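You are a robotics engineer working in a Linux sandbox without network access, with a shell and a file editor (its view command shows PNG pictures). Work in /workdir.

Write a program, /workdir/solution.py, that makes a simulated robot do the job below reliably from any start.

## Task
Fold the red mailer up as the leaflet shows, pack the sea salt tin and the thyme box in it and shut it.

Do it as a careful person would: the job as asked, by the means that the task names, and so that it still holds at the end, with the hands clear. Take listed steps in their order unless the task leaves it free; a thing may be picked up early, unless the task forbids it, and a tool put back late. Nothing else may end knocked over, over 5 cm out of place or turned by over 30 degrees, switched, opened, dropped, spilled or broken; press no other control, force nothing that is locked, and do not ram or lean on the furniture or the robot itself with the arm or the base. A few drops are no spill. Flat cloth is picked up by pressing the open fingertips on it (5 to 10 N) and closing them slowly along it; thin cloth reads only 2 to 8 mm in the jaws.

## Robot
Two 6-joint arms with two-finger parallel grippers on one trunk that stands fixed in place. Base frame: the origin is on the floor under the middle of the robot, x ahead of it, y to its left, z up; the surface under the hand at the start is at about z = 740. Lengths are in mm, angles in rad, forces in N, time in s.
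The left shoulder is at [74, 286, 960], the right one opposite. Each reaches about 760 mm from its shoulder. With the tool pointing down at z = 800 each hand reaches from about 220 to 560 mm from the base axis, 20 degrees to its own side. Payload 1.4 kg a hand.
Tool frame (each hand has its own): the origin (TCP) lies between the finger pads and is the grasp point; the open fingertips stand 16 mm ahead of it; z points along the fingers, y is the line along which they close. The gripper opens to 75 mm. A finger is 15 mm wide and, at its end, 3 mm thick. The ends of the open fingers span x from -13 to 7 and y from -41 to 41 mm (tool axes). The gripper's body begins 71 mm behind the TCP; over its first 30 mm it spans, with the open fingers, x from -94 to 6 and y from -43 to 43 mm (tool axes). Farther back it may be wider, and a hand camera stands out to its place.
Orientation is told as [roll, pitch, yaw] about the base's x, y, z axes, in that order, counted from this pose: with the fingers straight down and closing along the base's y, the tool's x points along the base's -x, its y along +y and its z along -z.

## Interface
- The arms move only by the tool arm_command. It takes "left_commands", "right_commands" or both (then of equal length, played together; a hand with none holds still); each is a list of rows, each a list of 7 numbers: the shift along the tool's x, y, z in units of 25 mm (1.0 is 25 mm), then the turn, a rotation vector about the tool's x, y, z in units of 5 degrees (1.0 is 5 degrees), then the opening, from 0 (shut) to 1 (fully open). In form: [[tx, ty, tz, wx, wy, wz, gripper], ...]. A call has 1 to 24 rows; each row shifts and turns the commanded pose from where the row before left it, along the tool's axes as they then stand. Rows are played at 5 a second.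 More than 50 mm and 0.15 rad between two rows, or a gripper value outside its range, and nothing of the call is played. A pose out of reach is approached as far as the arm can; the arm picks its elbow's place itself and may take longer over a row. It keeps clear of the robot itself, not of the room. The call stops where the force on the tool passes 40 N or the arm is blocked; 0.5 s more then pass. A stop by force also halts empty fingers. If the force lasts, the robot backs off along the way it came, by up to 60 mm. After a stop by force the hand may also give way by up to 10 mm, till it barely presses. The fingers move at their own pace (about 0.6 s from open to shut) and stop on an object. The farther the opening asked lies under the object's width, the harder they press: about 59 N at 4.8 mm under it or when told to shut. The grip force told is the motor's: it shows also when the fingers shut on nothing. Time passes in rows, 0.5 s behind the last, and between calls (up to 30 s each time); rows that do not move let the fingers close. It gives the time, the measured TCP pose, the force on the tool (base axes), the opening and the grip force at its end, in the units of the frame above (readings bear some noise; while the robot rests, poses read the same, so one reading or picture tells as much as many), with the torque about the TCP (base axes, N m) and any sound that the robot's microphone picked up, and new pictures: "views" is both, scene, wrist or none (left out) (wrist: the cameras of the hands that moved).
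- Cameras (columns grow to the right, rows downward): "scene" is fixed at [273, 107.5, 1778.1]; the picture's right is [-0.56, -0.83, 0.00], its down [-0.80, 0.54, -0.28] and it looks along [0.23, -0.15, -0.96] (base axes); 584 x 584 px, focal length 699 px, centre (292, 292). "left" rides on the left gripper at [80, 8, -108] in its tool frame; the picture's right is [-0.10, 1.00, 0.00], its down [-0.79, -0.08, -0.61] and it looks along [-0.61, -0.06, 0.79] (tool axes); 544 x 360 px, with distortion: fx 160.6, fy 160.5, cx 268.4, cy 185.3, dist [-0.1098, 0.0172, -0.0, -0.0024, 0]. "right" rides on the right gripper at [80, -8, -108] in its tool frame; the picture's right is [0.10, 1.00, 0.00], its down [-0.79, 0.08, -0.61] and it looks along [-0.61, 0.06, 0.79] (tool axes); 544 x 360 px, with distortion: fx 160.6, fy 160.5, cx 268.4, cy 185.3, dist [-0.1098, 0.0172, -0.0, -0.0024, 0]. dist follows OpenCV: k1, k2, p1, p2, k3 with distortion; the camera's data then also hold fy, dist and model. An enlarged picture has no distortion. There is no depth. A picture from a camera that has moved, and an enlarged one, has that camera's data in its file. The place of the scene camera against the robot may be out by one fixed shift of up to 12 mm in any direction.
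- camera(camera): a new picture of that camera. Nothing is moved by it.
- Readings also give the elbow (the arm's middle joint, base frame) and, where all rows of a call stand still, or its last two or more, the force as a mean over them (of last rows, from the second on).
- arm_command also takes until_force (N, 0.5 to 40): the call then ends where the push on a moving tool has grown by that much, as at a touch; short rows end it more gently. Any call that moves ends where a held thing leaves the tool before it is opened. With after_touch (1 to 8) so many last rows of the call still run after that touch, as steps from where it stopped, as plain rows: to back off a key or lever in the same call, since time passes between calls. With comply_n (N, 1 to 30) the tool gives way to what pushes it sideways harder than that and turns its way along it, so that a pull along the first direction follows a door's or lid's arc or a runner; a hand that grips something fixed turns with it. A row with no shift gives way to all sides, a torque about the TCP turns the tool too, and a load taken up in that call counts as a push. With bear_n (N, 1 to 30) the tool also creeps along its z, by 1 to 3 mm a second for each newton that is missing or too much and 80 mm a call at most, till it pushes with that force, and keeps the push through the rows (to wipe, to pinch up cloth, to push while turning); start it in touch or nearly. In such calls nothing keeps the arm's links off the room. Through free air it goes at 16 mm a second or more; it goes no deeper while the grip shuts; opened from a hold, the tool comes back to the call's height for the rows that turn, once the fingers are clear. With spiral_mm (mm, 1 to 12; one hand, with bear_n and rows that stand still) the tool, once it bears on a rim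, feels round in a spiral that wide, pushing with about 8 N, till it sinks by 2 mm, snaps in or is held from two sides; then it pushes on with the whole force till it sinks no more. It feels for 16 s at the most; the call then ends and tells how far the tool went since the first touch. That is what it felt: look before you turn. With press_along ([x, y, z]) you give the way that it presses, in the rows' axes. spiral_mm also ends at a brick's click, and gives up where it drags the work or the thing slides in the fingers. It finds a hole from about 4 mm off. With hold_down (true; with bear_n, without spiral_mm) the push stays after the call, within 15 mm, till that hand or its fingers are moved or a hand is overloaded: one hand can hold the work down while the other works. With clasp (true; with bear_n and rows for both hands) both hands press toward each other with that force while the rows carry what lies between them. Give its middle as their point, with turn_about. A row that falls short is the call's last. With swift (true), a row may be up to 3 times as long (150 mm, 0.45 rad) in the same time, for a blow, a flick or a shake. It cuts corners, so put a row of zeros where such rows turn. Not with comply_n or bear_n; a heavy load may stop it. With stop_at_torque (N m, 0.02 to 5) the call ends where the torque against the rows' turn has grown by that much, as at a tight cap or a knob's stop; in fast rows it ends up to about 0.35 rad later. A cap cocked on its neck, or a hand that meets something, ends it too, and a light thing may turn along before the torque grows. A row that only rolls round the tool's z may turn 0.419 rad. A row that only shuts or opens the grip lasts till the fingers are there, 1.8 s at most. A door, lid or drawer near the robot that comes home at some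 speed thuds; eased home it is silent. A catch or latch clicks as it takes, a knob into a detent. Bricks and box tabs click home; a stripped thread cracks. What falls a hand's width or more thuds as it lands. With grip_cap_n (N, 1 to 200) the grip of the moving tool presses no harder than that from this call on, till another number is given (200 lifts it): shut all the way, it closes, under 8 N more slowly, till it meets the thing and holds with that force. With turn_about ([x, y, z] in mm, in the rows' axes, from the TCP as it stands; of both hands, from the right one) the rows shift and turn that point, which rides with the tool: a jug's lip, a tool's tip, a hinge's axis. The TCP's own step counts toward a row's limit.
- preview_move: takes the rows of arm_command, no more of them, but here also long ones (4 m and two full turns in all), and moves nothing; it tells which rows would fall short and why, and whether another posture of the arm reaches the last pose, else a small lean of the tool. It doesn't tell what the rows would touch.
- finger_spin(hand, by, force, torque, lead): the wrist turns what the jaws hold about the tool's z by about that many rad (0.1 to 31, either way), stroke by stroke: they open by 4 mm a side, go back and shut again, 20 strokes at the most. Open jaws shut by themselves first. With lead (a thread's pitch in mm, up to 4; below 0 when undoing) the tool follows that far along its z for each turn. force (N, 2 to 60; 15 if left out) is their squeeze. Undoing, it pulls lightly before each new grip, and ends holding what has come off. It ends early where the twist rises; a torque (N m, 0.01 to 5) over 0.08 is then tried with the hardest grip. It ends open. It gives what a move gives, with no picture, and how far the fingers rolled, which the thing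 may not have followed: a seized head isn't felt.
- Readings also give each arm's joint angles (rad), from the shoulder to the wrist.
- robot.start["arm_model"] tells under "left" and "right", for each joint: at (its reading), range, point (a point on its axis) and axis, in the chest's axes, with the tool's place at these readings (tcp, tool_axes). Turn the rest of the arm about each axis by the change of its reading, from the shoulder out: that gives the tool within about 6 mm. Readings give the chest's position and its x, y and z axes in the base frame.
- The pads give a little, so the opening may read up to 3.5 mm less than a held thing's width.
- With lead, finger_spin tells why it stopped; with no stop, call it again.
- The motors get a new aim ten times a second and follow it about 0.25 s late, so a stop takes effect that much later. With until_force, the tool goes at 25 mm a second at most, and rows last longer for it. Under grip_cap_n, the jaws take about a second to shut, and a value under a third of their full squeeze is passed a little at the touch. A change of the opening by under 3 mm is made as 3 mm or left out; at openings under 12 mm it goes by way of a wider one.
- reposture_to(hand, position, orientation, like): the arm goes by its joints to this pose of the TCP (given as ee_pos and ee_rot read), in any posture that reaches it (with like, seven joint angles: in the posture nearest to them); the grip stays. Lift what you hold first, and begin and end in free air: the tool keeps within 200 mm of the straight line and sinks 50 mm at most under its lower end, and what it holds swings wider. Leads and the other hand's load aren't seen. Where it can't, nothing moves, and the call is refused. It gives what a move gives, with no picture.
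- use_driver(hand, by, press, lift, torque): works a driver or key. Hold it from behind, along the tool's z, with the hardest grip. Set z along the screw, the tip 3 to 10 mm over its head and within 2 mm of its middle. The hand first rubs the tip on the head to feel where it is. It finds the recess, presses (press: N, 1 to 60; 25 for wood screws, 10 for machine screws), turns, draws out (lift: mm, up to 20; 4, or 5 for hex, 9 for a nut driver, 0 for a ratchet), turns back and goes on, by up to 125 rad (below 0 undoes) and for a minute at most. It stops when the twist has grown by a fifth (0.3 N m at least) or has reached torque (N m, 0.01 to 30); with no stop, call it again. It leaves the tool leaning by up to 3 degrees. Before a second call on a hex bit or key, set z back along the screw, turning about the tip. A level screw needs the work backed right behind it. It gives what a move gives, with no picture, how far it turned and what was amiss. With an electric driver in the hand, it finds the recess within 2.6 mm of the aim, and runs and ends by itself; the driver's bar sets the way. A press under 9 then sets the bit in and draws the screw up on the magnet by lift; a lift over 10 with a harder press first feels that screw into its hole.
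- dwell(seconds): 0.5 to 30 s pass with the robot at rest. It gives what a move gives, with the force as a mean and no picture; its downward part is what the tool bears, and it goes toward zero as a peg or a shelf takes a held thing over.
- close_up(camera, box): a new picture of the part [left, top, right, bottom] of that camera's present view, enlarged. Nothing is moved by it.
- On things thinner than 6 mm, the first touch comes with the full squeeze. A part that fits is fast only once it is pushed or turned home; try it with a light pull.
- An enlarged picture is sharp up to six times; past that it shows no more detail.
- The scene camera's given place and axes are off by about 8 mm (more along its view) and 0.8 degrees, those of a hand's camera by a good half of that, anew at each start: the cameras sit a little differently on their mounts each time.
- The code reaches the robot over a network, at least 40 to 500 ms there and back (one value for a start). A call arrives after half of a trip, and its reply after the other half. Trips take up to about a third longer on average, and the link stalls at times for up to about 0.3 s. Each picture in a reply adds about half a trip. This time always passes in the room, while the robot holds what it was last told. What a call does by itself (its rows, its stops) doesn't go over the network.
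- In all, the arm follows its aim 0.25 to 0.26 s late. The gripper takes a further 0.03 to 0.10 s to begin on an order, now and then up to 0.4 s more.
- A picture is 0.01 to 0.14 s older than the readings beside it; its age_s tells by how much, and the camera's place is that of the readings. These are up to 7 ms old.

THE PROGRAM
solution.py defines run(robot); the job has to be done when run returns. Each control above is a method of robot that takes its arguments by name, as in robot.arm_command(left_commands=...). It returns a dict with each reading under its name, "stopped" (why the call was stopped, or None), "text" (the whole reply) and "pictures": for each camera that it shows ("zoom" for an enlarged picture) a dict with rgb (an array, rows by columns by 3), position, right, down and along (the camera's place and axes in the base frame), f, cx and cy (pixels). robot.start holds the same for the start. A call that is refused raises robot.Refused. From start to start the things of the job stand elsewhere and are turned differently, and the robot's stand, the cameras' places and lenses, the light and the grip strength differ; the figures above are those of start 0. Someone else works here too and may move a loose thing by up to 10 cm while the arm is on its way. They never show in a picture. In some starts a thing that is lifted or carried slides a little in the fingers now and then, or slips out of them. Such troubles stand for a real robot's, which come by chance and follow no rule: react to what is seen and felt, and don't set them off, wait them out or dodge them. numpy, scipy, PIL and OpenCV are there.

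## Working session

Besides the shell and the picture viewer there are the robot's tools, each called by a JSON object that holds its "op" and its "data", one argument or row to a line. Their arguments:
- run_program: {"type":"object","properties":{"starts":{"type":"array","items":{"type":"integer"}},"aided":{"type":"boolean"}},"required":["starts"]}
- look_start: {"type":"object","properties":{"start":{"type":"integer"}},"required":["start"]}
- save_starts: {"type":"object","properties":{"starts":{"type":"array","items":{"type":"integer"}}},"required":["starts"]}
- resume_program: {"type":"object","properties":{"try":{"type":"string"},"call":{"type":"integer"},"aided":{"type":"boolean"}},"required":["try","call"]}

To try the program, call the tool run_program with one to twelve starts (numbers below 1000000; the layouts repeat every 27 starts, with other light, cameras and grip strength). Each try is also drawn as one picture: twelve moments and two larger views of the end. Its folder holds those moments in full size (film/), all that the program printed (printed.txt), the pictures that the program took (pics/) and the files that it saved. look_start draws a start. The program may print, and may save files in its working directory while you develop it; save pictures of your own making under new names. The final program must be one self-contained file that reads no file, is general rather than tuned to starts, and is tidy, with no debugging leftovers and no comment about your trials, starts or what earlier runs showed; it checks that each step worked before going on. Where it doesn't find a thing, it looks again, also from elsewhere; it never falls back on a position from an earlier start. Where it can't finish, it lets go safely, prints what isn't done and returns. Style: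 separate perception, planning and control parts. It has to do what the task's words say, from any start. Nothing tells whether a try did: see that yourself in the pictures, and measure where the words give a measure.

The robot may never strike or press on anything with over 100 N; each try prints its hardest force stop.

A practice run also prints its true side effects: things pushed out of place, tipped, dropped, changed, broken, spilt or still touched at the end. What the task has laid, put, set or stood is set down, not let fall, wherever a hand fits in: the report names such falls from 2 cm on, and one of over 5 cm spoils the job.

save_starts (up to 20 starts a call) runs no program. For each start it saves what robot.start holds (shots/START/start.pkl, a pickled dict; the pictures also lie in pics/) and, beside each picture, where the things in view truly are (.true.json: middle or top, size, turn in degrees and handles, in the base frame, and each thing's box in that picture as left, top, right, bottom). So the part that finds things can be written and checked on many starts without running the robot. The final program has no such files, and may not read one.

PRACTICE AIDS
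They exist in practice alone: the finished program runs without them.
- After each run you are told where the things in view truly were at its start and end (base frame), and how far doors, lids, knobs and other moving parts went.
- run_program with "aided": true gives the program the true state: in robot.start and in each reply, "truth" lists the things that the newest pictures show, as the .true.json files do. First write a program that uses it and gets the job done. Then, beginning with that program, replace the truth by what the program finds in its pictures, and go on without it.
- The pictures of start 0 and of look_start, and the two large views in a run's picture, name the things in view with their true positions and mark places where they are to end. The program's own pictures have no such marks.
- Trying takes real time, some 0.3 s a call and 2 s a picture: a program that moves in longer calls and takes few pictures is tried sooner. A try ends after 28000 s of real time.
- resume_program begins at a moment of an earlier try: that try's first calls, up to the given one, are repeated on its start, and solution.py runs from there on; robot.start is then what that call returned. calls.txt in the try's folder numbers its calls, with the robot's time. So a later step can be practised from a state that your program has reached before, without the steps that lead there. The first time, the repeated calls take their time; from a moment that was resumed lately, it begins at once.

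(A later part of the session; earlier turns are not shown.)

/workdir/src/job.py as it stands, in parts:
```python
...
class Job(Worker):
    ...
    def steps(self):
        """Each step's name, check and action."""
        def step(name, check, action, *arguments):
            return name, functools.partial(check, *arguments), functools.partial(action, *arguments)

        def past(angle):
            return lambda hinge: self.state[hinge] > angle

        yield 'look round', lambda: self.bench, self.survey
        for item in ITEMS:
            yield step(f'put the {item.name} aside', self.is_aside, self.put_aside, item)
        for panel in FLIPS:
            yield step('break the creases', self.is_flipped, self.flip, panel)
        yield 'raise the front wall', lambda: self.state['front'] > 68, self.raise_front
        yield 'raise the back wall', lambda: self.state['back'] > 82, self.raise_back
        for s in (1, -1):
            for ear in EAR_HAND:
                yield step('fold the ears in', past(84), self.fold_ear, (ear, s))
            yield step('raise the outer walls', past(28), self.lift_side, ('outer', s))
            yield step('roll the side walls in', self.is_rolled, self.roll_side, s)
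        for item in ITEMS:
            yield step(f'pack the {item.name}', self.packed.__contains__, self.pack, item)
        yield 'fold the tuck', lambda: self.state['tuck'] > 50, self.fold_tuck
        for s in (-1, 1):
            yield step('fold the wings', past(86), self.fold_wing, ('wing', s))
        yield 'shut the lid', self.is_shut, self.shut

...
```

{"op": "run_program", "data": {
  "starts": [1,2,3,4,16,21,22,14],
  "aided": true
}}

```text
start 1: the program ran to its end; ended at 1161 s after 642 calls; force stops 0; side effects: none; picture: runs/065_start1/film.png
truly, at the start (base frame, mm): red mailer middle [418.0, 39.0, 741.0], turned -77.0 degrees; sea salt tin middle [410.0, 328.0, 749.0], turned 42.0 degrees; red mailer inside top [422.0, 39.0, 743.0], turned -77.0 degrees; thyme box middle [574.0, -185.0, 749.0], turned 106.0 degrees; grooved side middle [390.0, -505.0, 764.0], turned 90.0 degrees; red mailer left front ear middle [314.0, 125.0, 741.0], turned to -0.0 degrees (shut 90.0, open 0.0); red mailer left outer wall middle [391.0, 154.0, 741.0], turned to -0.0 degrees (shut 90.0, open 0.0); red mailer left wall top middle [383.0, 187.0, 741.0], turned to 0.0 degrees (shut 90.0, open 0.0); red mailer left inner wall middle [376.0, 220.0, 741.0], turned to 0.0 degrees (shut 90.0, open 0.0); grooved side middle [460.0, -505.0, 764.0], turned -90.0 degrees; red mailer front wall middle [337.0, 20.0, 741.0], turned to 0.0 degrees (shut 90.0, open 0.0); red mailer left back ear middle [473.0, 162.0, 741.0], turned to 0.0 degrees (shut 90.0, open 0.0); red mailer back wall middle [499.0, 57.0, 741.0], turned to -0.0 degrees (shut 90.0, open 0.0); carved tile middle [550.0, -490.0, 748.0], turned -96.0 degrees; red mailer right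 front ear middle [363.0, -85.0, 741.0], turned to -0.0 degrees (shut 90.0, open 0.0); red mailer left lid wing middle [556.0, 173.0, 741.0], turned to 0.0 degrees (shut 90.0, open 0.0)
truly, at the end (base frame, mm): red mailer middle [437.0, -6.0, 741.0], turned -91.0 degrees; red mailer right wall top middle [436.0, -91.0, 802.0], turned to 93.9 degrees (shut 90.0, open 0.0); red mailer right outer wall middle [436.0, -95.0, 772.0], turned to 89.6 degrees (shut 90.0, open 0.0); red mailer left wall top middle [438.0, 79.0, 802.0], turned to 93.4 degrees (shut 90.0, open 0.0); red mailer right lid wing middle [437.0, -83.0, 778.0], turned to 89.4 degrees (shut 90.0, open 0.0); red mailer right inner wall middle [436.0, -87.0, 772.0], turned to 85.4 degrees (shut 90.0, open 0.0); red mailer left outer wall middle [438.0, 82.0, 772.0], turned to 89.6 degrees (shut 90.0, open 0.0); red mailer left inner wall middle [438.0, 75.0, 772.0], turned to 85.9 degrees (shut 90.0, open 0.0); red mailer left lid wing middle [439.0, 68.0, 778.0], turned to 98.0 degrees (shut 90.0, open 0.0); red mailer left front ear middle [408.0, 79.0, 771.0], turned to 89.8 degrees (shut 90.0, open 0.0); red mailer lid middle [437.0, -6.0, 800.0], turned to 91.5 degrees (shut 90.0, open 0.0); red mailer back wall middle [489.0, -7.0, 772.0], turned to 91.1 degrees (shut 90.0, open 0.0); red mailer tuck flap middle [387.0, -6.0, 771.0], turned to 88.1 degrees (shut 90.0, open 0.0); red mailer front wall middle [384.0, -5.0, 772.0], turned to 89.3 degrees (shut 90.0, open 0.0); grooved side middle [460.0, -505.0, 764.0], turned -90.0 degrees; carved tile middle [550.0, -490.0, 748.0], turned -96.0 degrees
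truly, parts that move: red mailer left front ear turns from 90 (shut) to 0 (open) degrees: -0 at the start, -22.4 to 154.1 on the way, 89.8 at the end; red mailer left outer wall turns from 90 (shut) to 0 (open) degrees: -0 at the start, -0.1 to 90.4 on the way, 89.6 at the end; red mailer left wall top turns from 90 (shut) to 0 (open) degrees: 0 at the start, -0.1 to 98.3 on the way, 93.4 at the end; red mailer left inner wall turns from 90 (shut) to 0 (open) degrees: 0 at the start, 0 to 111.5 on the way, 85.9 at the end; red mailer front wall turns from 90 (shut) to 0 (open) degrees: 0 at the start, 0 to 146.2 on the way, 89.3 at the end; red mailer left back ear turns from 90 (shut) to 0 (open) degrees: 0 at the start, -27.9 to 156.2 on the way, 89.5 at the end; red mailer back wall turns from 90 (shut) to 0 (open) degrees: -0 at the start, -0 to 147 on the way, 91.1 at the end; red mailer right front ear turns from 90 (shut) to 0 (open) degrees: -0 at the start, -22.4 to 157.8 on the way, 89.5 at the end
cal0.91 | 3!bring_blank:the mailer has moved | 3#2 | 5#2 | 17!pick:the sea salt tin has moved | 17#2 | 20#2 | DONE n=642

start 2: the program ran to its end; ended at 1342 s after 649 calls; force stops 0; side effects: kit salt was dropped, not set down; sea salt tin was let fall 6 cm into its place; picture: runs/065_start2/film.png
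truly, at the start (base frame, mm): red mailer middle [312.0, -124.0, 741.0], turned -118.0 degrees; sea salt tin middle [503.0, 97.0, 749.0], turned -165.0 degrees; red mailer inside top [316.0, -126.0, 743.0], turned -118.0 degrees; thyme box middle [262.0, -390.0, 749.0], turned 76.0 degrees; bamboo tray middle [399.0, 430.0, 750.0], turned -90.0 degrees; red mailer right inner wall middle [223.0, -287.0, 741.0], turned to 0.0 degrees (shut 90.0, open 0.0); red mailer right wall top middle [239.0, -258.0, 741.0], turned to 0.0 degrees (shut 90.0, open 0.0); red mailer right outer wall middle [255.0, -229.0, 741.0], turned to -0.0 degrees (shut 90.0, open 0.0); red mailer right back ear middle [332.0, -258.0, 741.0], turned to 0.0 degrees (shut 90.0, open 0.0); red mailer right front ear middle [189.0, -180.0, 741.0], turned to -0.0 degrees (shut 90.0, open 0.0); red mailer right lid wing middle [409.0, -290.0, 741.0], turned to 0.0 degrees (shut 90.0, open 0.0); red mailer back wall middle [385.0, -164.0, 741.0], turned to -0.0 degrees (shut 90.0, open 0.0); red mailer front wall middle [240.0, -84.0, 741.0], turned to 0.0 degrees (shut 90.0, open 0.0); red mailer lid middle [457.0, -202.0, 741.0], turned to -0.0 degrees (shut 90.0, open 0.0); red mailer tuck flap middle [525.0, -239.0, 741.0], turned to -0.0 degrees (shut 90.0, open 0.0); red mailer left back ear middle [435.0, -68.0, 741.0], turned to 0.0 degrees (shut 90.0, open 0.0)
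truly, at the end (base frame, mm): red mailer middle [430.0, -8.0, 741.0], turned -91.0 degrees; sea salt tin middle [440.0, 110.0, 749.0], turned 180.0 degrees; red mailer inside top [434.0, -8.0, 743.0], turned -91.0 degrees; thyme box middle [262.0, -390.0, 749.0], turned 76.0 degrees; red mailer right lid wing middle [481.0, -108.0, 854.0], turned to 1.3 degrees (shut 90.0, open 0.0); red mailer left lid wing middle [485.0, 90.0, 854.0], turned to -0.7 degrees (shut 90.0, open 0.0); red mailer left wall top middle [431.0, 77.0, 802.0], turned to 93.4 degrees (shut 90.0, open 0.0); red mailer right wall top middle [429.0, -93.0, 802.0], turned to 93.6 degrees (shut 90.0, open 0.0); red mailer left outer wall middle [431.0, 81.0, 772.0], turned to 89.6 degrees (shut 90.0, open 0.0); red mailer right outer wall middle [429.0, -97.0, 772.0], turned to 89.6 degrees (shut 90.0, open 0.0); red mailer left back ear middle [461.0, 76.0, 771.0], turned to 89.8 degrees (shut 90.0, open 0.0); red mailer left inner wall middle [431.0, 73.0, 772.0], turned to 85.9 degrees (shut 90.0, open 0.0); red mailer right inner wall middle [429.0, -89.0, 772.0], turned to 85.7 degrees (shut 90.0, open 0.0); red mailer left front ear middle [402.0, 78.0, 771.0], turned to 89.5 degrees (shut 90.0, open 0.0); red mailer tuck flap middle [485.0, -9.0, 931.0], turned to -0.4 degrees (shut 90.0, open 0.0); red mailer lid middle [483.0, -9.0, 853.0], turned to -0.4 degrees (shut 90.0, open 0.0)
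truly, parts that move: red mailer right inner wall turns from 90 (shut) to 0 (open) degrees: 0 at the start, 0 to 111.7 on the way, 85.7 at the end; red mailer right wall top turns from 90 (shut) to 0 (open) degrees: 0 at the start, -0.1 to 96.6 on the way, 93.6 at the end; red mailer right outer wall turns from 90 (shut) to 0 (open) degrees: -0 at the start, -0.3 to 90.4 on the way, 89.6 at the end; red mailer right back ear turns from 90 (shut) to 0 (open) degrees: 0 at the start, -20.7 to 157.2 on the way, 89.5 at the end; red mailer right front ear turns from 90 (shut) to 0 (open) degrees: -0 at the start, -23 to 153.7 on the way, 89.5 at the end; red mailer right lid wing turns from 90 (shut) to 0 (open) degrees: 0 at the start, -1.1 to 10.8 on the way, 1.3 at the end; red mailer back wall turns from 90 (shut) to 0 (open) degrees: -0 at the start, -0 to 143.7 on the way, 89.7 at the end; red mailer front wall turns from 90 (shut) to 0 (open) degrees: 0 at the start, 0 to 146.4 on the way, 89.9 at the end
cal0.91 | 5#2 | 5#3 | 17!pack:the mailer has moved | 17#2 | 17!pick:the sea salt tin is out of reach | 17#3 | 17!pick:the sea salt tin is out of reach | 17#4 | 17!pick:the sea salt tin is out of reach | 17#5 | 17!pick:the sea salt tin is out of reach | FAILED 17 the sea salt tin is out of reach n=649

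start 3: the program ran to its end; ended at 994 s after 602 calls; force stops 0; side effects: none; picture: runs/065_start3/film.png
truly, at the start (base frame, mm): red mailer middle [395.0, 116.0, 741.0], turned -111.0 degrees; sea salt tin middle [611.0, 230.0, 749.0], turned -33.0 degrees; red mailer inside top [399.0, 115.0, 743.0], turned -111.0 degrees; thyme box middle [496.0, -258.0, 749.0], turned -18.0 degrees; grooved side middle [339.0, -505.0, 764.0], turned 90.0 degrees; red mailer left front ear middle [358.0, 246.0, 741.0], turned to -0.0 degrees (shut 90.0, open 0.0); red mailer front wall middle [318.0, 146.0, 741.0], turned to 0.0 degrees (shut 90.0, open 0.0); grooved side middle [410.0, -505.0, 764.0], turned -90.0 degrees; red mailer left outer wall middle [438.0, 227.0, 741.0], turned to -0.0 degrees (shut 90.0, open 0.0); red mailer left wall top middle [450.0, 259.0, 741.0], turned to 0.0 degrees (shut 90.0, open 0.0); red mailer left inner wall middle [462.0, 290.0, 741.0], turned to 0.0 degrees (shut 90.0, open 0.0); red mailer right front ear middle [281.0, 45.0, 741.0], turned to -0.0 degrees (shut 90.0, open 0.0); red mailer left back ear middle [510.0, 188.0, 741.0], turned to 0.0 degrees (shut 90.0, open 0.0); red mailer back wall middle [473.0, 86.0, 741.0], turned to -0.0 degrees (shut 90.0, open 0.0); carved tile middle [499.0, -490.0, 748.0], turned -96.0 degrees; red mailer right outer wall middle [353.0, 5.0, 741.0], turned to -0.0 degrees (shut 90.0, open 0.0)
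truly, at the end (base frame, mm): red mailer middle [414.0, 9.0, 741.0], turned -92.0 degrees; sea salt tin middle [422.0, 43.0, 752.0], turned -3.0 degrees; red mailer inside top [418.0, 9.0, 743.0], turned -92.0 degrees; thyme box middle [415.0, -26.0, 752.0], turned 1.0 degrees; red mailer left wall top middle [417.0, 94.0, 802.0], turned to 93.7 degrees (shut 90.0, open 0.0); red mailer right wall top middle [411.0, -76.0, 802.0], turned to 93.5 degrees (shut 90.0, open 0.0); red mailer left outer wall middle [417.0, 97.0, 772.0], turned to 89.6 degrees (shut 90.0, open 0.0); red mailer left inner wall middle [416.0, 90.0, 772.0], turned to 85.6 degrees (shut 90.0, open 0.0); red mailer right outer wall middle [411.0, -80.0, 772.0], turned to 89.6 degrees (shut 90.0, open 0.0); red mailer left lid wing middle [418.0, 85.0, 778.0], turned to 91.8 degrees (shut 90.0, open 0.0); red mailer left front ear middle [387.0, 95.0, 771.0], turned to 89.5 degrees (shut 90.0, open 0.0); red mailer right inner wall middle [411.0, -73.0, 772.0], turned to 85.8 degrees (shut 90.0, open 0.0); red mailer right lid wing middle [412.0, -67.0, 778.0], turned to 91.9 degrees (shut 90.0, open 0.0); red mailer lid middle [414.0, 9.0, 800.0], turned to 91.5 degrees (shut 90.0, open 0.0); red mailer back wall middle [466.0, 7.0, 772.0], turned to 91.1 degrees (shut 90.0, open 0.0); red mailer tuck flap middle [364.0, 10.0, 771.0], turned to 88.1 degrees (shut 90.0, open 0.0)
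truly, parts that move: red mailer left front ear turns from 90 (shut) to 0 (open) degrees: -0 at the start, -22.9 to 152.8 on the way, 89.5 at the end; red mailer front wall turns from 90 (shut) to 0 (open) degrees: 0 at the start, 0 to 146.4 on the way, 89.3 at the end; red mailer left outer wall turns from 90 (shut) to 0 (open) degrees: -0 at the start, -0.1 to 90.4 on the way, 89.6 at the end; red mailer left wall top turns from 90 (shut) to 0 (open) degrees: 0 at the start, -0.1 to 98.3 on the way, 93.7 at the end; red mailer left inner wall turns from 90 (shut) to 0 (open) degrees: 0 at the start, 0 to 104.3 on the way, 85.6 at the end; red mailer right front ear turns from 90 (shut) to 0 (open) degrees: -0 at the start, -22.9 to 150.5 on the way, 89.5 at the end; red mailer left back ear turns from 90 (shut) to 0 (open) degrees: 0 at the start, -30.2 to 158.5 on the way, 89.5 at the end; red mailer back wall turns from 90 (shut) to 0 (open) degrees: -0 at the start, -0 to 147.5 on the way, 91.1 at the end
cal0.95 | 22!steer_tuck:the tuck is not inside | 22#2 | DONE n=602

start 4: the program ran to its end; ended at 994 s after 611 calls; force stops 0; side effects: none; picture: runs/065_start4/film.png
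truly, at the start (base frame, mm): red mailer middle [416.0, 174.0, 741.0], turned -148.0 degrees; sea salt tin middle [316.0, 347.0, 749.0], turned 97.0 degrees; red mailer inside top [419.0, 170.0, 743.0], turned -148.0 degrees; thyme box middle [511.0, -260.0, 749.0], turned -115.0 degrees; grooved side middle [410.0, -455.0, 764.0], turned -90.0 degrees; grooved side middle [340.0, -455.0, 764.0], turned 90.0 degrees; carved tile middle [500.0, -440.0, 748.0], turned -96.0 degrees; carved tile middle [500.0, -520.0, 748.0], turned -86.0 degrees; red mailer front wall middle [372.0, 244.0, 741.0], turned to 0.0 degrees (shut 90.0, open 0.0); red mailer right front ear middle [282.0, 185.0, 741.0], turned to -0.0 degrees (shut 90.0, open 0.0); red mailer right outer wall middle [316.0, 110.0, 741.0], turned to -0.0 degrees (shut 90.0, open 0.0); carved tile middle [580.0, -480.0, 748.0], turned -88.0 degrees; red mailer right wall top middle [287.0, 92.0, 741.0], turned to 0.0 degrees (shut 90.0, open 0.0); red mailer left front ear middle [464.0, 300.0, 741.0], turned to -0.0 degrees (shut 90.0, open 0.0); red mailer right inner wall middle [259.0, 74.0, 741.0], turned to 0.0 degrees (shut 90.0, open 0.0); red mailer left outer wall middle [517.0, 238.0, 741.0], turned to -0.0 degrees (shut 90.0, open 0.0)
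truly, at the end (base frame, mm): red mailer middle [416.0, 1.0, 741.0], turned -96.0 degrees; sea salt tin middle [424.0, 37.0, 752.0], turned -5.0 degrees; thyme box middle [416.0, -26.0, 752.0], turned 175.0 degrees; red mailer right wall top middle [408.0, -83.0, 802.0], turned to 93.5 degrees (shut 90.0, open 0.0); red mailer left wall top middle [425.0, 86.0, 802.0], turned to 93.6 degrees (shut 90.0, open 0.0); red mailer right outer wall middle [408.0, -87.0, 772.0], turned to 89.6 degrees (shut 90.0, open 0.0); red mailer left outer wall middle [425.0, 90.0, 772.0], turned to 89.6 degrees (shut 90.0, open 0.0); red mailer right inner wall middle [408.0, -80.0, 772.0], turned to 85.8 degrees (shut 90.0, open 0.0); red mailer left inner wall middle [424.0, 82.0, 772.0], turned to 85.7 degrees (shut 90.0, open 0.0); red mailer left lid wing middle [425.0, 78.0, 778.0], turned to 89.5 degrees (shut 90.0, open 0.0); red mailer left front ear middle [395.0, 89.0, 771.0], turned to 89.5 degrees (shut 90.0, open 0.0); red mailer right lid wing middle [410.0, -73.0, 778.0], turned to 95.8 degrees (shut 90.0, open 0.0); carved tile middle [500.0, -440.0, 748.0], turned -96.0 degrees; grooved side middle [410.0, -455.0, 764.0], turned -90.0 degrees; red mailer lid middle [417.0, 1.0, 800.0], turned to 91.5 degrees (shut 90.0, open 0.0); red mailer back wall middle [468.0, -4.0, 772.0], turned to 91.1 degrees (shut 90.0, open 0.0)
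truly, parts that move: red mailer front wall turns from 90 (shut) to 0 (open) degrees: 0 at the start, 0 to 146 on the way, 89.3 at the end; red mailer right front ear turns from 90 (shut) to 0 (open) degrees: -0 at the start, -21.9 to 153.8 on the way, 89.5 at the end; red mailer right outer wall turns from 90 (shut) to 0 (open) degrees: -0 at the start, -0.3 to 90.4 on the way, 89.6 at the end; red mailer right wall top turns from 90 (shut) to 0 (open) degrees: 0 at the start, -0.1 to 98 on the way, 93.5 at the end; red mailer left front ear turns from 90 (shut) to 0 (open) degrees: -0 at the start, -21.9 to 150.6 on the way, 89.5 at the end; red mailer right inner wall turns from 90 (shut) to 0 (open) degrees: 0 at the start, 0 to 111.3 on the way, 85.8 at the end; red mailer left outer wall turns from 90 (shut) to 0 (open) degrees: -0 at the start, -0 to 90.4 on the way, 89.6 at the end; red mailer left wall top turns from 90 (shut) to 0 (open) degrees: 0 at the start, -0.1 to 98.2 on the way, 93.6 at the end
cal0.92 | 5#2 | 5#3 | 22!steer_tuck:the tuck is not inside | 22#2 | DONE n=611

start 16: the program ran to its end; ended at 987 s after 573 calls; force stops 0; side effects: none; picture: runs/065_start16/film.png
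truly, at the start (base frame, mm): red mailer middle [488.0, -40.0, 741.0], turned -78.0 degrees; sea salt tin middle [743.0, 226.0, 749.0], turned 4.0 degrees; red mailer inside top [492.0, -39.0, 743.0], turned -78.0 degrees; thyme box middle [472.0, -283.0, 749.0], turned -21.0 degrees; grooved side middle [439.0, -605.0, 764.0], turned 90.0 degrees; grooved side middle [510.0, -605.0, 764.0], turned -90.0 degrees; bamboo tray middle [550.0, 480.0, 750.0], turned -90.0 degrees; red mailer left inner wall middle [450.0, 142.0, 741.0], turned to 0.0 degrees (shut 90.0, open 0.0); red mailer right front ear middle [430.0, -162.0, 741.0], turned to -0.0 degrees (shut 90.0, open 0.0); carved tile middle [599.0, -590.0, 748.0], turned -96.0 degrees; red mailer right inner wall middle [526.0, -222.0, 741.0], turned to 0.0 degrees (shut 90.0, open 0.0); red mailer left wall top middle [457.0, 110.0, 741.0], turned to 0.0 degrees (shut 90.0, open 0.0)
truly, at the end (base frame, mm): red mailer middle [416.0, 7.0, 741.0], turned -90.0 degrees; sea salt tin middle [423.0, 38.0, 752.0], turned -1.0 degrees; thyme box middle [420.0, -31.0, 752.0], turned 0.0 degrees; red mailer left wall top middle [416.0, 92.0, 802.0], turned to 93.8 degrees (shut 90.0, open 0.0); red mailer right wall top middle [416.0, -79.0, 802.0], turned to 93.1 degrees (shut 90.0, open 0.0); red mailer left outer wall middle [416.0, 95.0, 772.0], turned to 89.6 degrees (shut 90.0, open 0.0); red mailer right outer wall middle [416.0, -82.0, 772.0], turned to 89.6 degrees (shut 90.0, open 0.0); red mailer left inner wall middle [416.0, 88.0, 772.0], turned to 85.5 degrees (shut 90.0, open 0.0); red mailer left lid wing middle [417.0, 78.0, 779.0], turned to 103.3 degrees (shut 90.0, open 0.0); red mailer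 left front ear middle [386.0, 92.0, 771.0], turned to 89.5 degrees (shut 90.0, open 0.0); red mailer right lid wing middle [418.0, -71.0, 778.0], turned to 89.0 degrees (shut 90.0, open 0.0); red mailer right inner wall middle [416.0, -75.0, 772.0], turned to 86.2 degrees (shut 90.0, open 0.0); red mailer lid middle [417.0, 7.0, 800.0], turned to 91.5 degrees (shut 90.0, open 0.0); red mailer back wall middle [468.0, 7.0, 772.0], turned to 91.1 degrees (shut 90.0, open 0.0); red mailer tuck flap middle [366.0, 6.0, 771.0], turned to 88.1 degrees (shut 90.0, open 0.0); red mailer front wall middle [363.0, 6.0, 772.0], turned to 89.3 degrees (shut 90.0, open 0.0)
truly, parts that move: red mailer left inner wall turns from 90 (shut) to 0 (open) degrees: 0 at the start, 0 to 105.2 on the way, 85.5 at the end; red mailer right front ear turns from 90 (shut) to 0 (open) degrees: -0 at the start, -23.9 to 153.9 on the way, 89.5 at the end; red mailer right inner wall turns from 90 (shut) to 0 (open) degrees: 0 at the start, 0 to 111 on the way, 86.2 at the end; red mailer left wall top turns from 90 (shut) to 0 (open) degrees: 0 at the start, -0.2 to 98.3 on the way, 93.8 at the end; red mailer right wall top turns from 90 (shut) to 0 (open) degrees: 0 at the start, -0.2 to 98.1 on the way, 93.1 at the end; red mailer right outer wall turns from 90 (shut) to 0 (open) degrees: -0 at the start, -0.3 to 90.3 on the way, 89.6 at the end; red mailer front wall turns from 90 (shut) to 0 (open) degrees: 0 at the start, 0 to 146.7 on the way, 89.3 at the end; red mailer left front ear turns from 90 (shut) to 0 (open) degrees: -0 at the start, -23.9 to 152.2 on the way, 89.5 at the end
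cal0.93 | 20#2 | 20#3 | DONE n=573

start 21: the program ran to its end; ended at 1064 s after 615 calls; force stops 0; side effects: none; picture: runs/065_start21/film.png
truly, at the start (base frame, mm): red mailer middle [441.0, 145.0, 741.0], turned 139.0 degrees; sea salt tin middle [326.0, 379.0, 749.0], turned 164.0 degrees; red mailer inside top [438.0, 142.0, 743.0], turned 139.0 degrees; thyme box middle [403.0, -179.0, 749.0], turned 66.0 degrees; red mailer tuck flap middle [283.0, -39.0, 741.0], turned to -0.0 degrees (shut 90.0, open 0.0); red mailer lid middle [333.0, 20.0, 741.0], turned to -0.0 degrees (shut 90.0, open 0.0); red mailer right lid wing middle [258.0, 85.0, 741.0], turned to 0.0 degrees (shut 90.0, open 0.0); red mailer left lid wing middle [408.0, -45.0, 741.0], turned to 0.0 degrees (shut 90.0, open 0.0); red mailer right inner wall middle [300.0, 266.0, 741.0], turned to 0.0 degrees (shut 90.0, open 0.0); red mailer back wall middle [386.0, 82.0, 741.0], turned to -0.0 degrees (shut 90.0, open 0.0); red mailer right wall top middle [325.0, 244.0, 741.0], turned to 0.0 degrees (shut 90.0, open 0.0); red mailer right outer wall middle [350.0, 222.0, 741.0], turned to -0.0 degrees (shut 90.0, open 0.0); red mailer right back ear middle [306.0, 153.0, 741.0], turned to 0.0 degrees (shut 90.0, open 0.0); red mailer left back ear middle [469.0, 12.0, 741.0], turned to 0.0 degrees (shut 90.0, open 0.0); red mailer right front ear middle [412.0, 277.0, 741.0], turned to -0.0 degrees (shut 90.0, open 0.0); red mailer front wall middle [495.0, 207.0, 741.0], turned to 0.0 degrees (shut 90.0, open 0.0)
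truly, at the end (base frame, mm): red mailer middle [425.0, 10.0, 741.0], turned -90.0 degrees; sea salt tin middle [432.0, 45.0, 752.0], turned 179.0 degrees; thyme box middle [430.0, -26.0, 752.0], turned 0.0 degrees; red mailer left wall top middle [424.0, 95.0, 802.0], turned to 93.8 degrees (shut 90.0, open 0.0); red mailer right wall top middle [425.0, -75.0, 803.0], turned to 80.0 degrees (shut 90.0, open 0.0); red mailer left outer wall middle [424.0, 99.0, 772.0], turned to 89.6 degrees (shut 90.0, open 0.0); red mailer right outer wall middle [425.0, -78.0, 772.0], turned to 89.6 degrees (shut 90.0, open 0.0); red mailer left inner wall middle [424.0, 91.0, 772.0], turned to 85.6 degrees (shut 90.0, open 0.0); red mailer left lid wing middle [425.0, 87.0, 778.0], turned to 90.7 degrees (shut 90.0, open 0.0); red mailer right inner wall middle [425.0, -71.0, 774.0], turned to 99.2 degrees (shut 90.0, open 0.0); red mailer right lid wing middle [426.0, -66.0, 778.0], turned to 91.5 degrees (shut 90.0, open 0.0); red mailer left front ear middle [394.0, 95.0, 771.0], turned to 89.5 degrees (shut 90.0, open 0.0); carved tile middle [450.0, -440.0, 748.0], turned -96.0 degrees; red mailer lid middle [425.0, 10.0, 800.0], turned to 91.5 degrees (shut 90.0, open 0.0); red mailer back wall middle [477.0, 10.0, 772.0], turned to 91.1 degrees (shut 90.0, open 0.0); grooved side middle [360.0, -455.0, 764.0], turned -90.0 degrees
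truly, parts that move: red mailer tuck flap turns from 90 (shut) to 0 (open) degrees: -0 at the start, -0.4 to 123.1 on the way, 88.1 at the end; red mailer lid turns from 90 (shut) to 0 (open) degrees: -0 at the start, -34.5 to 91.5 on the way, 91.5 at the end; red mailer right lid wing turns from 90 (shut) to 0 (open) degrees: 0 at the start, -0.1 to 163.1 on the way, 91.5 at the end; red mailer left lid wing turns from 90 (shut) to 0 (open) degrees: 0 at the start, -21.1 to 166.3 on the way, 90.7 at the end; red mailer right inner wall turns from 90 (shut) to 0 (open) degrees: 0 at the start, 0 to 111.4 on the way, 99.2 at the end; red mailer back wall turns from 90 (shut) to 0 (open) degrees: -0 at the start, -0 to 146.9 on the way, 91.1 at the end; red mailer right wall top turns from 90 (shut) to 0 (open) degrees: 0 at the start, -0.1 to 98.2 on the way, 80 at the end; red mailer right outer wall turns from 90 (shut) to 0 (open) degrees: -0 at the start, -1 to 90.3 on the way, 89.6 at the end
cal0.94 | DONE n=615

start 22: the program ran to its end; ended at 1028 s after 629 calls; force stops 0; side effects: none; picture: runs/065_start22/film.png
truly, at the start (base frame, mm): red mailer middle [417.0, 55.0, 741.0], turned -150.0 degrees; sea salt tin middle [337.0, 337.0, 749.0], turned 159.0 degrees; red mailer inside top [419.0, 51.0, 743.0], turned -150.0 degrees; thyme box middle [307.0, -192.0, 749.0], turned -171.0 degrees; red mailer right back ear middle [364.0, -69.0, 741.0], turned to 0.0 degrees (shut 90.0, open 0.0); red mailer right wall top middle [284.0, -21.0, 741.0], turned to 0.0 degrees (shut 90.0, open 0.0); red mailer right inner wall middle [255.0, -37.0, 741.0], turned to 0.0 degrees (shut 90.0, open 0.0); red mailer front wall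 middle [376.0, 127.0, 741.0], turned to 0.0 degrees (shut 90.0, open 0.0); red mailer right outer wall middle [314.0, -4.0, 741.0], turned to -0.0 degrees (shut 90.0, open 0.0); red mailer right lid wing middle [412.0, -137.0, 741.0], turned to 0.0 degrees (shut 90.0, open 0.0); red mailer left front ear middle [471.0, 179.0, 741.0], turned to -0.0 degrees (shut 90.0, open 0.0); red mailer right front ear middle [283.0, 72.0, 741.0], turned to -0.0 degrees (shut 90.0, open 0.0); red mailer back wall middle [458.0, -17.0, 741.0], turned to -0.0 degrees (shut 90.0, open 0.0); red mailer lid middle [498.0, -88.0, 741.0], turned to -0.0 degrees (shut 90.0, open 0.0); red mailer left outer wall middle [521.0, 114.0, 741.0], turned to -0.0 degrees (shut 90.0, open 0.0); red mailer tuck flap middle [537.0, -156.0, 741.0], turned to -0.0 degrees (shut 90.0, open 0.0)
truly, at the end (base frame, mm): red mailer middle [412.0, 4.0, 741.0], turned -96.0 degrees; sea salt tin middle [421.0, 36.0, 752.0], turned 174.0 degrees; thyme box middle [412.0, -32.0, 752.0], turned 176.0 degrees; red mailer left wall top middle [421.0, 89.0, 802.0], turned to 93.6 degrees (shut 90.0, open 0.0); red mailer right wall top middle [403.0, -81.0, 802.0], turned to 93.4 degrees (shut 90.0, open 0.0); red mailer left outer wall middle [421.0, 92.0, 772.0], turned to 89.6 degrees (shut 90.0, open 0.0); red mailer right outer wall middle [403.0, -84.0, 772.0], turned to 89.6 degrees (shut 90.0, open 0.0); red mailer left inner wall middle [420.0, 85.0, 772.0], turned to 85.7 degrees (shut 90.0, open 0.0); red mailer left front ear middle [391.0, 92.0, 771.0], turned to 89.5 degrees (shut 90.0, open 0.0); red mailer left lid wing middle [421.0, 79.0, 778.0], turned to 94.8 degrees (shut 90.0, open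 0.0); red mailer right lid wing middle [405.0, -73.0, 778.0], turned to 89.0 degrees (shut 90.0, open 0.0); red mailer right inner wall middle [404.0, -77.0, 772.0], turned to 85.9 degrees (shut 90.0, open 0.0); carved tile middle [449.0, -440.0, 748.0], turned -96.0 degrees; red mailer lid middle [412.0, 4.0, 800.0], turned to 91.5 degrees (shut 90.0, open 0.0); red mailer back wall middle [464.0, -1.0, 772.0], turned to 91.1 degrees (shut 90.0, open 0.0); grooved side middle [360.0, -455.0, 764.0], turned -90.0 degrees
truly, parts that move: red mailer right back ear turns from 90 (shut) to 0 (open) degrees: 0 at the start, -25.7 to 156.9 on the way, 89.5 at the end; red mailer right wall top turns from 90 (shut) to 0 (open) degrees: 0 at the start, -0.3 to 98.1 on the way, 93.4 at the end; red mailer right inner wall turns from 90 (shut) to 0 (open) degrees: 0 at the start, 0 to 111.2 on the way, 85.9 at the end; red mailer front wall turns from 90 (shut) to 0 (open) degrees: 0 at the start, 0 to 146.8 on the way, 89.3 at the end; red mailer right outer wall turns from 90 (shut) to 0 (open) degrees: -0 at the start, -0.3 to 90.1 on the way, 89.6 at the end; red mailer right lid wing turns from 90 (shut) to 0 (open) degrees: 0 at the start, -0.1 to 162.8 on the way, 89 at the end; red mailer left front ear turns from 90 (shut) to 0 (open) degrees: -0 at the start, -24.3 to 149.9 on the way, 89.5 at the end; red mailer right front ear turns from 90 (shut) to 0 (open) degrees: -0 at the start, -24.3 to 151.6 on the way, 89.5 at the end
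cal0.95 | 3!bring_blank:the mailer has moved | 3#2 | 5#2 | 22!steer_tuck:the tuck is not inside | 22#2 | DONE n=629

start 14: the program ran to its end; ended at 1573 s after 794 calls; force stops 0; side effects: none; picture: runs/065_start14/film.png
truly, at the start (base frame, mm): red mailer middle [391.0, -56.0, 741.0], turned -107.0 degrees; sea salt tin middle [580.0, 177.0, 749.0], turned -19.0 degrees; red mailer inside top [395.0, -57.0, 743.0], turned -107.0 degrees; thyme box middle [636.0, -287.0, 749.0], turned -73.0 degrees; bamboo tray middle [450.0, 480.0, 750.0], turned -90.0 degrees; red mailer right front ear middle [282.0, -135.0, 741.0], turned to -0.0 degrees (shut 90.0, open 0.0); red mailer right wall top middle [347.0, -202.0, 741.0], turned to 0.0 degrees (shut 90.0, open 0.0); red mailer right inner wall middle [337.0, -234.0, 741.0], turned to 0.0 degrees (shut 90.0, open 0.0); red mailer right outer wall middle [356.0, -170.0, 741.0], turned to -0.0 degrees (shut 90.0, open 0.0); red mailer front wall middle [312.0, -32.0, 741.0], turned to 0.0 degrees (shut 90.0, open 0.0); red mailer right back ear middle [438.0, -183.0, 741.0], turned to 0.0 degrees (shut 90.0, open 0.0); red mailer back wall middle [471.0, -80.0, 741.0], turned to -0.0 degrees (shut 90.0, open 0.0); red mailer right lid wing middle [520.0, -199.0, 741.0], turned to 0.0 degrees (shut 90.0, open 0.0); red mailer left front ear middle [345.0, 71.0, 741.0], turned to -0.0 degrees (shut 90.0, open 0.0); red mailer lid middle [548.0, -104.0, 741.0], turned to -0.0 degrees (shut 90.0, open 0.0); red mailer left outer wall middle [426.0, 58.0, 741.0], turned to -0.0 degrees (shut 90.0, open 0.0)
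truly, at the end (base frame, mm): red mailer middle [416.0, 2.0, 741.0], turned -96.0 degrees; sea salt tin middle [426.0, 36.0, 752.0], turned -5.0 degrees; thyme box middle [415.0, -34.0, 752.0], turned 175.0 degrees; red mailer left wall top middle [425.0, 86.0, 802.0], turned to 93.7 degrees (shut 90.0, open 0.0); red mailer right wall top middle [407.0, -83.0, 802.0], turned to 93.5 degrees (shut 90.0, open 0.0); red mailer left outer wall middle [425.0, 90.0, 772.0], turned to 89.6 degrees (shut 90.0, open 0.0); red mailer right outer wall middle [407.0, -86.0, 772.0], turned to 89.6 degrees (shut 90.0, open 0.0); red mailer left inner wall middle [424.0, 83.0, 772.0], turned to 85.6 degrees (shut 90.0, open 0.0); red mailer left front ear middle [395.0, 89.0, 771.0], turned to 89.5 degrees (shut 90.0, open 0.0); red mailer right inner wall middle [408.0, -79.0, 772.0], turned to 85.8 degrees (shut 90.0, open 0.0); red mailer left lid wing middle [425.0, 77.0, 778.0], turned to 92.7 degrees (shut 90.0, open 0.0); red mailer right lid wing middle [409.0, -74.0, 778.0], turned to 92.5 degrees (shut 90.0, open 0.0); red mailer lid middle [416.0, 2.0, 800.0], turned to 91.5 degrees (shut 90.0, open 0.0); red mailer back wall middle [468.0, -4.0, 772.0], turned to 91.1 degrees (shut 90.0, open 0.0); red mailer tuck flap middle [366.0, 7.0, 771.0], turned to 88.1 degrees (shut 90.0, open 0.0); red mailer front wall middle [363.0, 7.0, 772.0], turned to 89.3 degrees (shut 90.0, open 0.0)
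truly, parts that move: red mailer right front ear turns from 90 (shut) to 0 (open) degrees: -0 at the start, -22.8 to 156.5 on the way, 89.5 at the end; red mailer right wall top turns from 90 (shut) to 0 (open) degrees: 0 at the start, -0.1 to 98 on the way, 93.5 at the end; red mailer right inner wall turns from 90 (shut) to 0 (open) degrees: 0 at the start, 0 to 108.9 on the way, 85.8 at the end; red mailer right outer wall turns from 90 (shut) to 0 (open) degrees: -0 at the start, -0.5 to 90.4 on the way, 89.6 at the end; red mailer front wall turns from 90 (shut) to 0 (open) degrees: 0 at the start, 0 to 146.3 on the way, 89.3 at the end; red mailer right back ear turns from 90 (shut) to 0 (open) degrees: 0 at the start, -25.1 to 152.6 on the way, 89.5 at the end; red mailer back wall turns from 90 (shut) to 0 (open) degrees: -0 at the start, -0 to 145.4 on the way, 91.1 at the end; red mailer right lid wing turns from 90 (shut) to 0 (open) degrees: 0 at the start, -0.1 to 162.2 on the way, 92.5 at the end
cal0.96 | 18!pick:the thyme box is out of reach | 18#2 | 18!pick:the thyme box is out of reach | 18#3 | 18!pick:the thyme box is out of reach | 18#4 | 18!pick:the thyme box is out of reach | 18#5 | 22!steer_tuck:the tuck is not inside | 22#2 | DONE n=794
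```

```bash
cd /workdir; cp -r src src_065; for s in 3 4 22 14 1; do echo "== $s"; ./lg.py 065_start$s 22 22 | cut -c1-150 | head -8; done; echo; ./lg.py 065_start14 18 18 | cut -c1-130 | head -24
```

```text
== 3
538 L shut:1 s72 l68 r74 @421,3,-90 e0,5,0 ld=-10(-14) tk=75(67) Lw=91(92)
542 L shut:1 s84 l84 r71 @420,2,-91 e0,4,0 tk=66(67)
560 L steer_tuck:8 s80 l95 r83 @413,2,-93 e0,0,0 ld=39
560 ## 22!steer_tuck:the tuck is not inside
568 L complete:10 s49 l73 r78 @417,2,-92 e0,5,1 ld=17
568 ## 22#2
572 L shut:1 s59 l77 r86 @412,2,-92 e0,0,1
578 L shut:1 s60 l87 r85 @412,2,-93 e0,0,0 tk=72(67)
== 4
546 L shut:1 s85 l69 r73 @418,5,-92 e-2,0,0 ld=-14 tk=72(66)
550 L shut:1 s91 l87 r71 @417,4,-92 e-2,-1,0 tk=67(66)
570 L steer_tuck:8 s49 l94 r66 @410,4,-95 e-3,-1,-1 ld=40(37) tk=72(76)
570 ## 22!steer_tuck:the tuck is not inside
578 L complete:10 s90 l87 r89 @411,2,-96 e-1,0,0 ld=17 tk=69
578 ## 22#2
582 L shut:1 s91 l86 r89 @411,2,-96 e-1,0,0
589 L shut:1 s90 l90 r86 @411,2,-96 e-1,0,0
== 22
570 L shut:1 s93 l62 r71 @420,1,-90 e0,2,0 tk=66
576 L shut:1 s90 l86 r71 @421,1,-90 e0,2,0
593 L steer_tuck:8 s81 l94 r81 @413,-1,-95 e-1,2,0 ld=38(35) tk=76(77) Lw=97(95)
593 ## 22!steer_tuck:the tuck is not inside
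601 L complete:10 s94 l85 r81 @412,-2,-96 e0,2,1 ld=18 tk=69(68)
601 ## 22#2
605 L shut:1 s94 l85 r87 @411,-2,-96 e0,2,1
610 L shut:1 s93 l88 r85 @412,-2,-96 e0,2,1
== 14
727 L shut:1 s92 l57 r71 @419,3,-91 e1,0,0 ld=-11
733 L shut:1 s92 l90 r69 @419,3,-91 e1,1,0
751 L steer_tuck:8 s93 l94 r52 @411,2,-95 e0,1,0 ld=40(38) tk=54(55)
751 ## 22!steer_tuck:the tuck is not inside
759 L complete:10 s93 l88 r80 @410,3,-96 e1,0,0 ld=19(20)
759 ## 22#2
763 L shut:1 s92 l88 r83 @411,2,-96 e1,1,0
767 L shut:1 s93 l91 r84 @411,2,-96 e2,1,0
== 1
607 L shut:1 s72 l68 r73 @421,0,-91 e-2,0,0 ld=-11
614 L shut:1 s68 l85 r73 @422,0,-91 e-2,1,0
631 LOST steer_tuck:8 s84 l41 r67 @425,1,-93 e-2,1,0 ld=78(80) tk=101(98)
634 L steer_tuck:8 s87 l47 r67 @425,1,-93 e-2,1,-1
642 L shut:14 s66 l74 r85 @427,-8,-91 e-1,0,0 ld=91(92) tk=89(88)
642 ## DONE

389 ITEM pick:9 thy 628,-286,17 0.64 d[0 -1 0 ][0 0 0] e[-2 0 0 ] tilt0 uv[284 213 9 ]
398 ITEM search:5 thy 465,-286,18 0.86 d[0 1 0 ][0 0 0] e[-1 1 0 ] tilt0 uv[289 49 9 ]
403 ITEM pick:9 thy 464,-282,18 0.62 d[0 4 0 ][0 0 0] e[-2 5 0 ] tilt0 uv[289 49 9 ]
413 ITEM search:5 thy 447,-285,19 0.86 d[0 0 0 ][0 0 1] e[0 0 0 ] tilt0 uv[288 30 9 ]
419 ITEM pick:9 thy 447,-285,19 0.63 d[0 0 0 ][0 0 0] e[0 1 0 ] tilt0 uv[288 30 9 ]
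422 ## 18!pick:the thyme box is out of reach
430 L complete:10 s92 l72 r74 @423,2,-91 e1,1,0
430 ## 18#2
435 ITEM search:5 thy 482,-283,18 0.86 d[-1 0 0 ][0 0 0] e[0 0 0 ] tilt0 uv[285 65 9 ]
440 ITEM pick:9 thy 481,-280,18 0.61 d[0 4 0 ][0 0 0] e[-1 4 0 ] tilt0 uv[285 65 9 ]
452 ITEM search:5 thy 445,-285,18 0.86 d[0 0 0 ][0 0 0] e[0 0 0 ] tilt0 uv[288 28 9 ]
458 ITEM pick:9 thy 444,-282,18 0.62 d[0 4 0 ][0 0 0] e[-1 4 0 ] tilt0 uv[288 28 9 ]
469 ITEM search:5 thy 478,-287,17 0.86 d[1 0 0 ][0 0 -1] e[-1 1 0 ] tilt0 uv[289 62 9 ]
474 ITEM pick:9 thy 479,-287,17 0.63 d[0 0 0 ][0 0 0] e[0 0 0 ] tilt0 uv[289 62 9 ]
477 ## 18!pick:the thyme box is out of reach
485 L complete:10 s93 l73 r78 @423,2,-91 e1,1,0
485 ## 18#3
490 ITEM search:5 thy 447,-285,18 0.86 d[0 0 0 ][0 0 0] e[-1 1 0 ] tilt0 uv[288 31 9 ]
495 ITEM pick:9 thy 448,-285,18 0.63 d[0 0 0 ][0 0 0] e[0 1 0 ] tilt0 uv[288 31 9 ]
504 ITEM search:5 thy 483,-286,16 0.86 d[0 -1 0 ][0 0 -2] e[-1 1 0 ] tilt0 uv[288 67 9 ]
510 ITEM pick:9 thy 483,-288,16 0.64 d[0 -2 0 ][0 0 0] e[-1 -1 0 ] tilt0 uv[288 67 9 ]
520 ITEM search:5 thy 449,-285,17 0.86 d[2 0 0 ][0 0 -1] e[0 0 0 ] tilt0 uv[288 32 9 ]
524 ITEM pick:9 thy 449,-281,17 0.62 d[1 4 0][0 0 0] e[0 5 0 ] tilt0 uv[288 32 9 ]
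527 ## 18!pick:the thyme box is out of reach
```

```bash
cd /workdir && ./lg.py 065_start2 17 17 a | cut -c1-170 | head -34; for s in 21 22; do ./lg.py 065_start$s 12 12 full | cut -c1-100 | sed 's/roll_side//' | tail -19 | tr '\n' ';'; echo; done
```

```text
392 pack:3 r m3,1,0 g0 F-4,-10,-2
393 hold_front:7 r m0,0,0 g35 F-1,8,-1
396 L hold_front:7 s93 l83 r92 @399,-54,-90 e0,0,0
397 hold_front:8 r m0,-1,0 g35 F1,1,3
398 hold_front:9 r m-1,0,-1 g2 F1,3,4
399 hold_front:14 r m0,0,0 g2 F5,-6,3
400 hold_front:16 r m1,6,1 g2 F1,1,20
403 L hold_front:16 s93 l77 r97 @423,-3,-90 e0,1,1
405 pack:5 r m3,3,-1 g0 F-2,-11,-1
406 pick:16 l m-3,-4,-1 g75 F-1,2,5
407 ITEM pick:16 sea 517,201,-104 0.72 d[-1 -2 0 ][0 0 -1] e[-7 4 0 ] tilt0 uv[-202 98 9 ]
412 pick:18 l m-1,1,0 g75 F0,-1,3
415 pick:19 l m0,-1,-1 g75 F0,-1,3
416 pick:21 l m-2,-4,-3 g52 F0,2,5
417 pick:24 l m-3,-3,-2 g52 F-1,-1,-4
418 pack:8 l m-2,1,2 g52 F-1,5,-3
421 L pack:9 s97 l97 r80 @422,-2,-90 e-1,0,1
423 pack:10 l m0,-1,0 g52 F-8,-4,0
426 L pack:10 s93 l75 r80 @425,-80,-91 e-1,1,0
426 ## 17!pack:the mailer has moved
427 withdraw:11 r m2,-1,9 g20 F0,9,6
428 withdraw:14 r m1,-3,0 g0 F-1,2,2
429 withdraw:7 l m-2,-1,67 g52 F-1,-1,2 stopped in row 4 (left hand): the force on the tool changed by as much as was asked; the commanded pose now lies on the row's line
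430 withdraw:11 l m3,2,4 g72 F-2,1,-4
431 withdraw:14 l m-7,1,0 g0 F-1,-12,-2
432 complete:10 l m-5,-3,4 g0 F-1,-11,-2 r m2,-1,-1 g0 F0,0,0
435 L complete:10 s95 l0 r73 @427,-88,-90 e-1,1,0
435 ## 17#2
438 hold_front:7 r m0,-1,0 g35 F-3,-1,2
441 L hold_front:7 s95 l0 r88 @427,-88,-90 e-2,1,1
444 hold_front:8 r m-2,0,1 g35 F1,2,2
445 hold_front:9 r m-1,-1,0 g2 F0,1,3
450 hold_front:14 r m-1,2,1 g2 F-2,3,4
451 hold_front:16 r m1,5,2 g2 F-3,0,19
297 latch:6 r m-3,-2,-3 g29 F1,0,-7;298 latch:7 r m4,-4,-4 g9 F-7,6,0;299 latch:11 r m3,-4,-4 g9 F-2,0,4;300 latch:11 r m0,-3,2 g9 F-1,-1,15;301 latch:11 r m-2,-3,2 g9 F-2,-2,20;302 latch:11 r m-1,-5,0 g9 F-3,1,26;303 latch:11 r m1,-3,-2 g9 F7,-5,0;304 latch:11 r m0,-4,9 g9 F1,-1,21;305 latch:11 r m-1,-4,8 g9 F2,-3,24;306 latch:11 r m1,-8,3 g9 F3,-4,28 heard: click, click;307 latch:13 r m2,3,5 g9 F-2,8,-4;308 latch:14 r m-1,-4,3 g40 F-3,6,-4;309 :18 r m3,-3,2 g0 F-1,0,4;310 :18 r m2,0,-2 g0 F3,-6,1;311 :18 r m0,1,-2 g0 F0,-1,-4;312 :18 r m-1,-1,-1 g0 F0,0,-5;313 :19 r m-8,-20,-25 g0 F-5,3,10;314 :21 r m6,-1,1 g0 F-2,-9,0;317 L :21 s85 l88 r91 @403,-4,-91 e-3,0,0 bk=89(88) Ro=90 Rt=92(80) Ri=86(99);
295 :11 r m-5,-2,2 g40 F2,-1,-5;296 :11 r m-2,-1,0 g40 F2,0,-5;297 :11 r m-1,-1,1 g30 F3,-6,5;298 :11;299 latch:3 r m3,-1,-2 g48 F-1,1,4;300 latch:3 r m2,-2,-4 g48 F3,-3,4;301 latch:3 r m1,-1,-4 g48 F-1,0,-4;302 latch:6 r m-5,-3,-2 g30 F-1,1,-6;303 latch:7 r m-1,-3,0 g8 F-5,5,-2;304 latch:11 r m-1,-2,2 g8 F-3,0,6;305 latch:11 r m-3,0,3 g9 F0,-1,15 heard: click, click;306 latch:13 r m2,-2,-4 g9 F0,-2,-9;307 latch:14 r m-1,-2,0 g40 F-1,0,-5;308 :18 r m3,0,-1 g0 F0,1,4;309 :18 r m1,2,-1 g0 F6,-6,1;310 :18 r m0,1,-1 g0 F4,-5,0;311 :19 r m-2,0,-1 g0 F0,1,25;312 :21 r m5,9,-4 g0 F0,-8,-1;315 L :21 s92 l92 r89 @398,-2,-90 e0,2,1 bk=88 Ro=91(90)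 Rt=94(95) Ri=86 Rbe=90;
```

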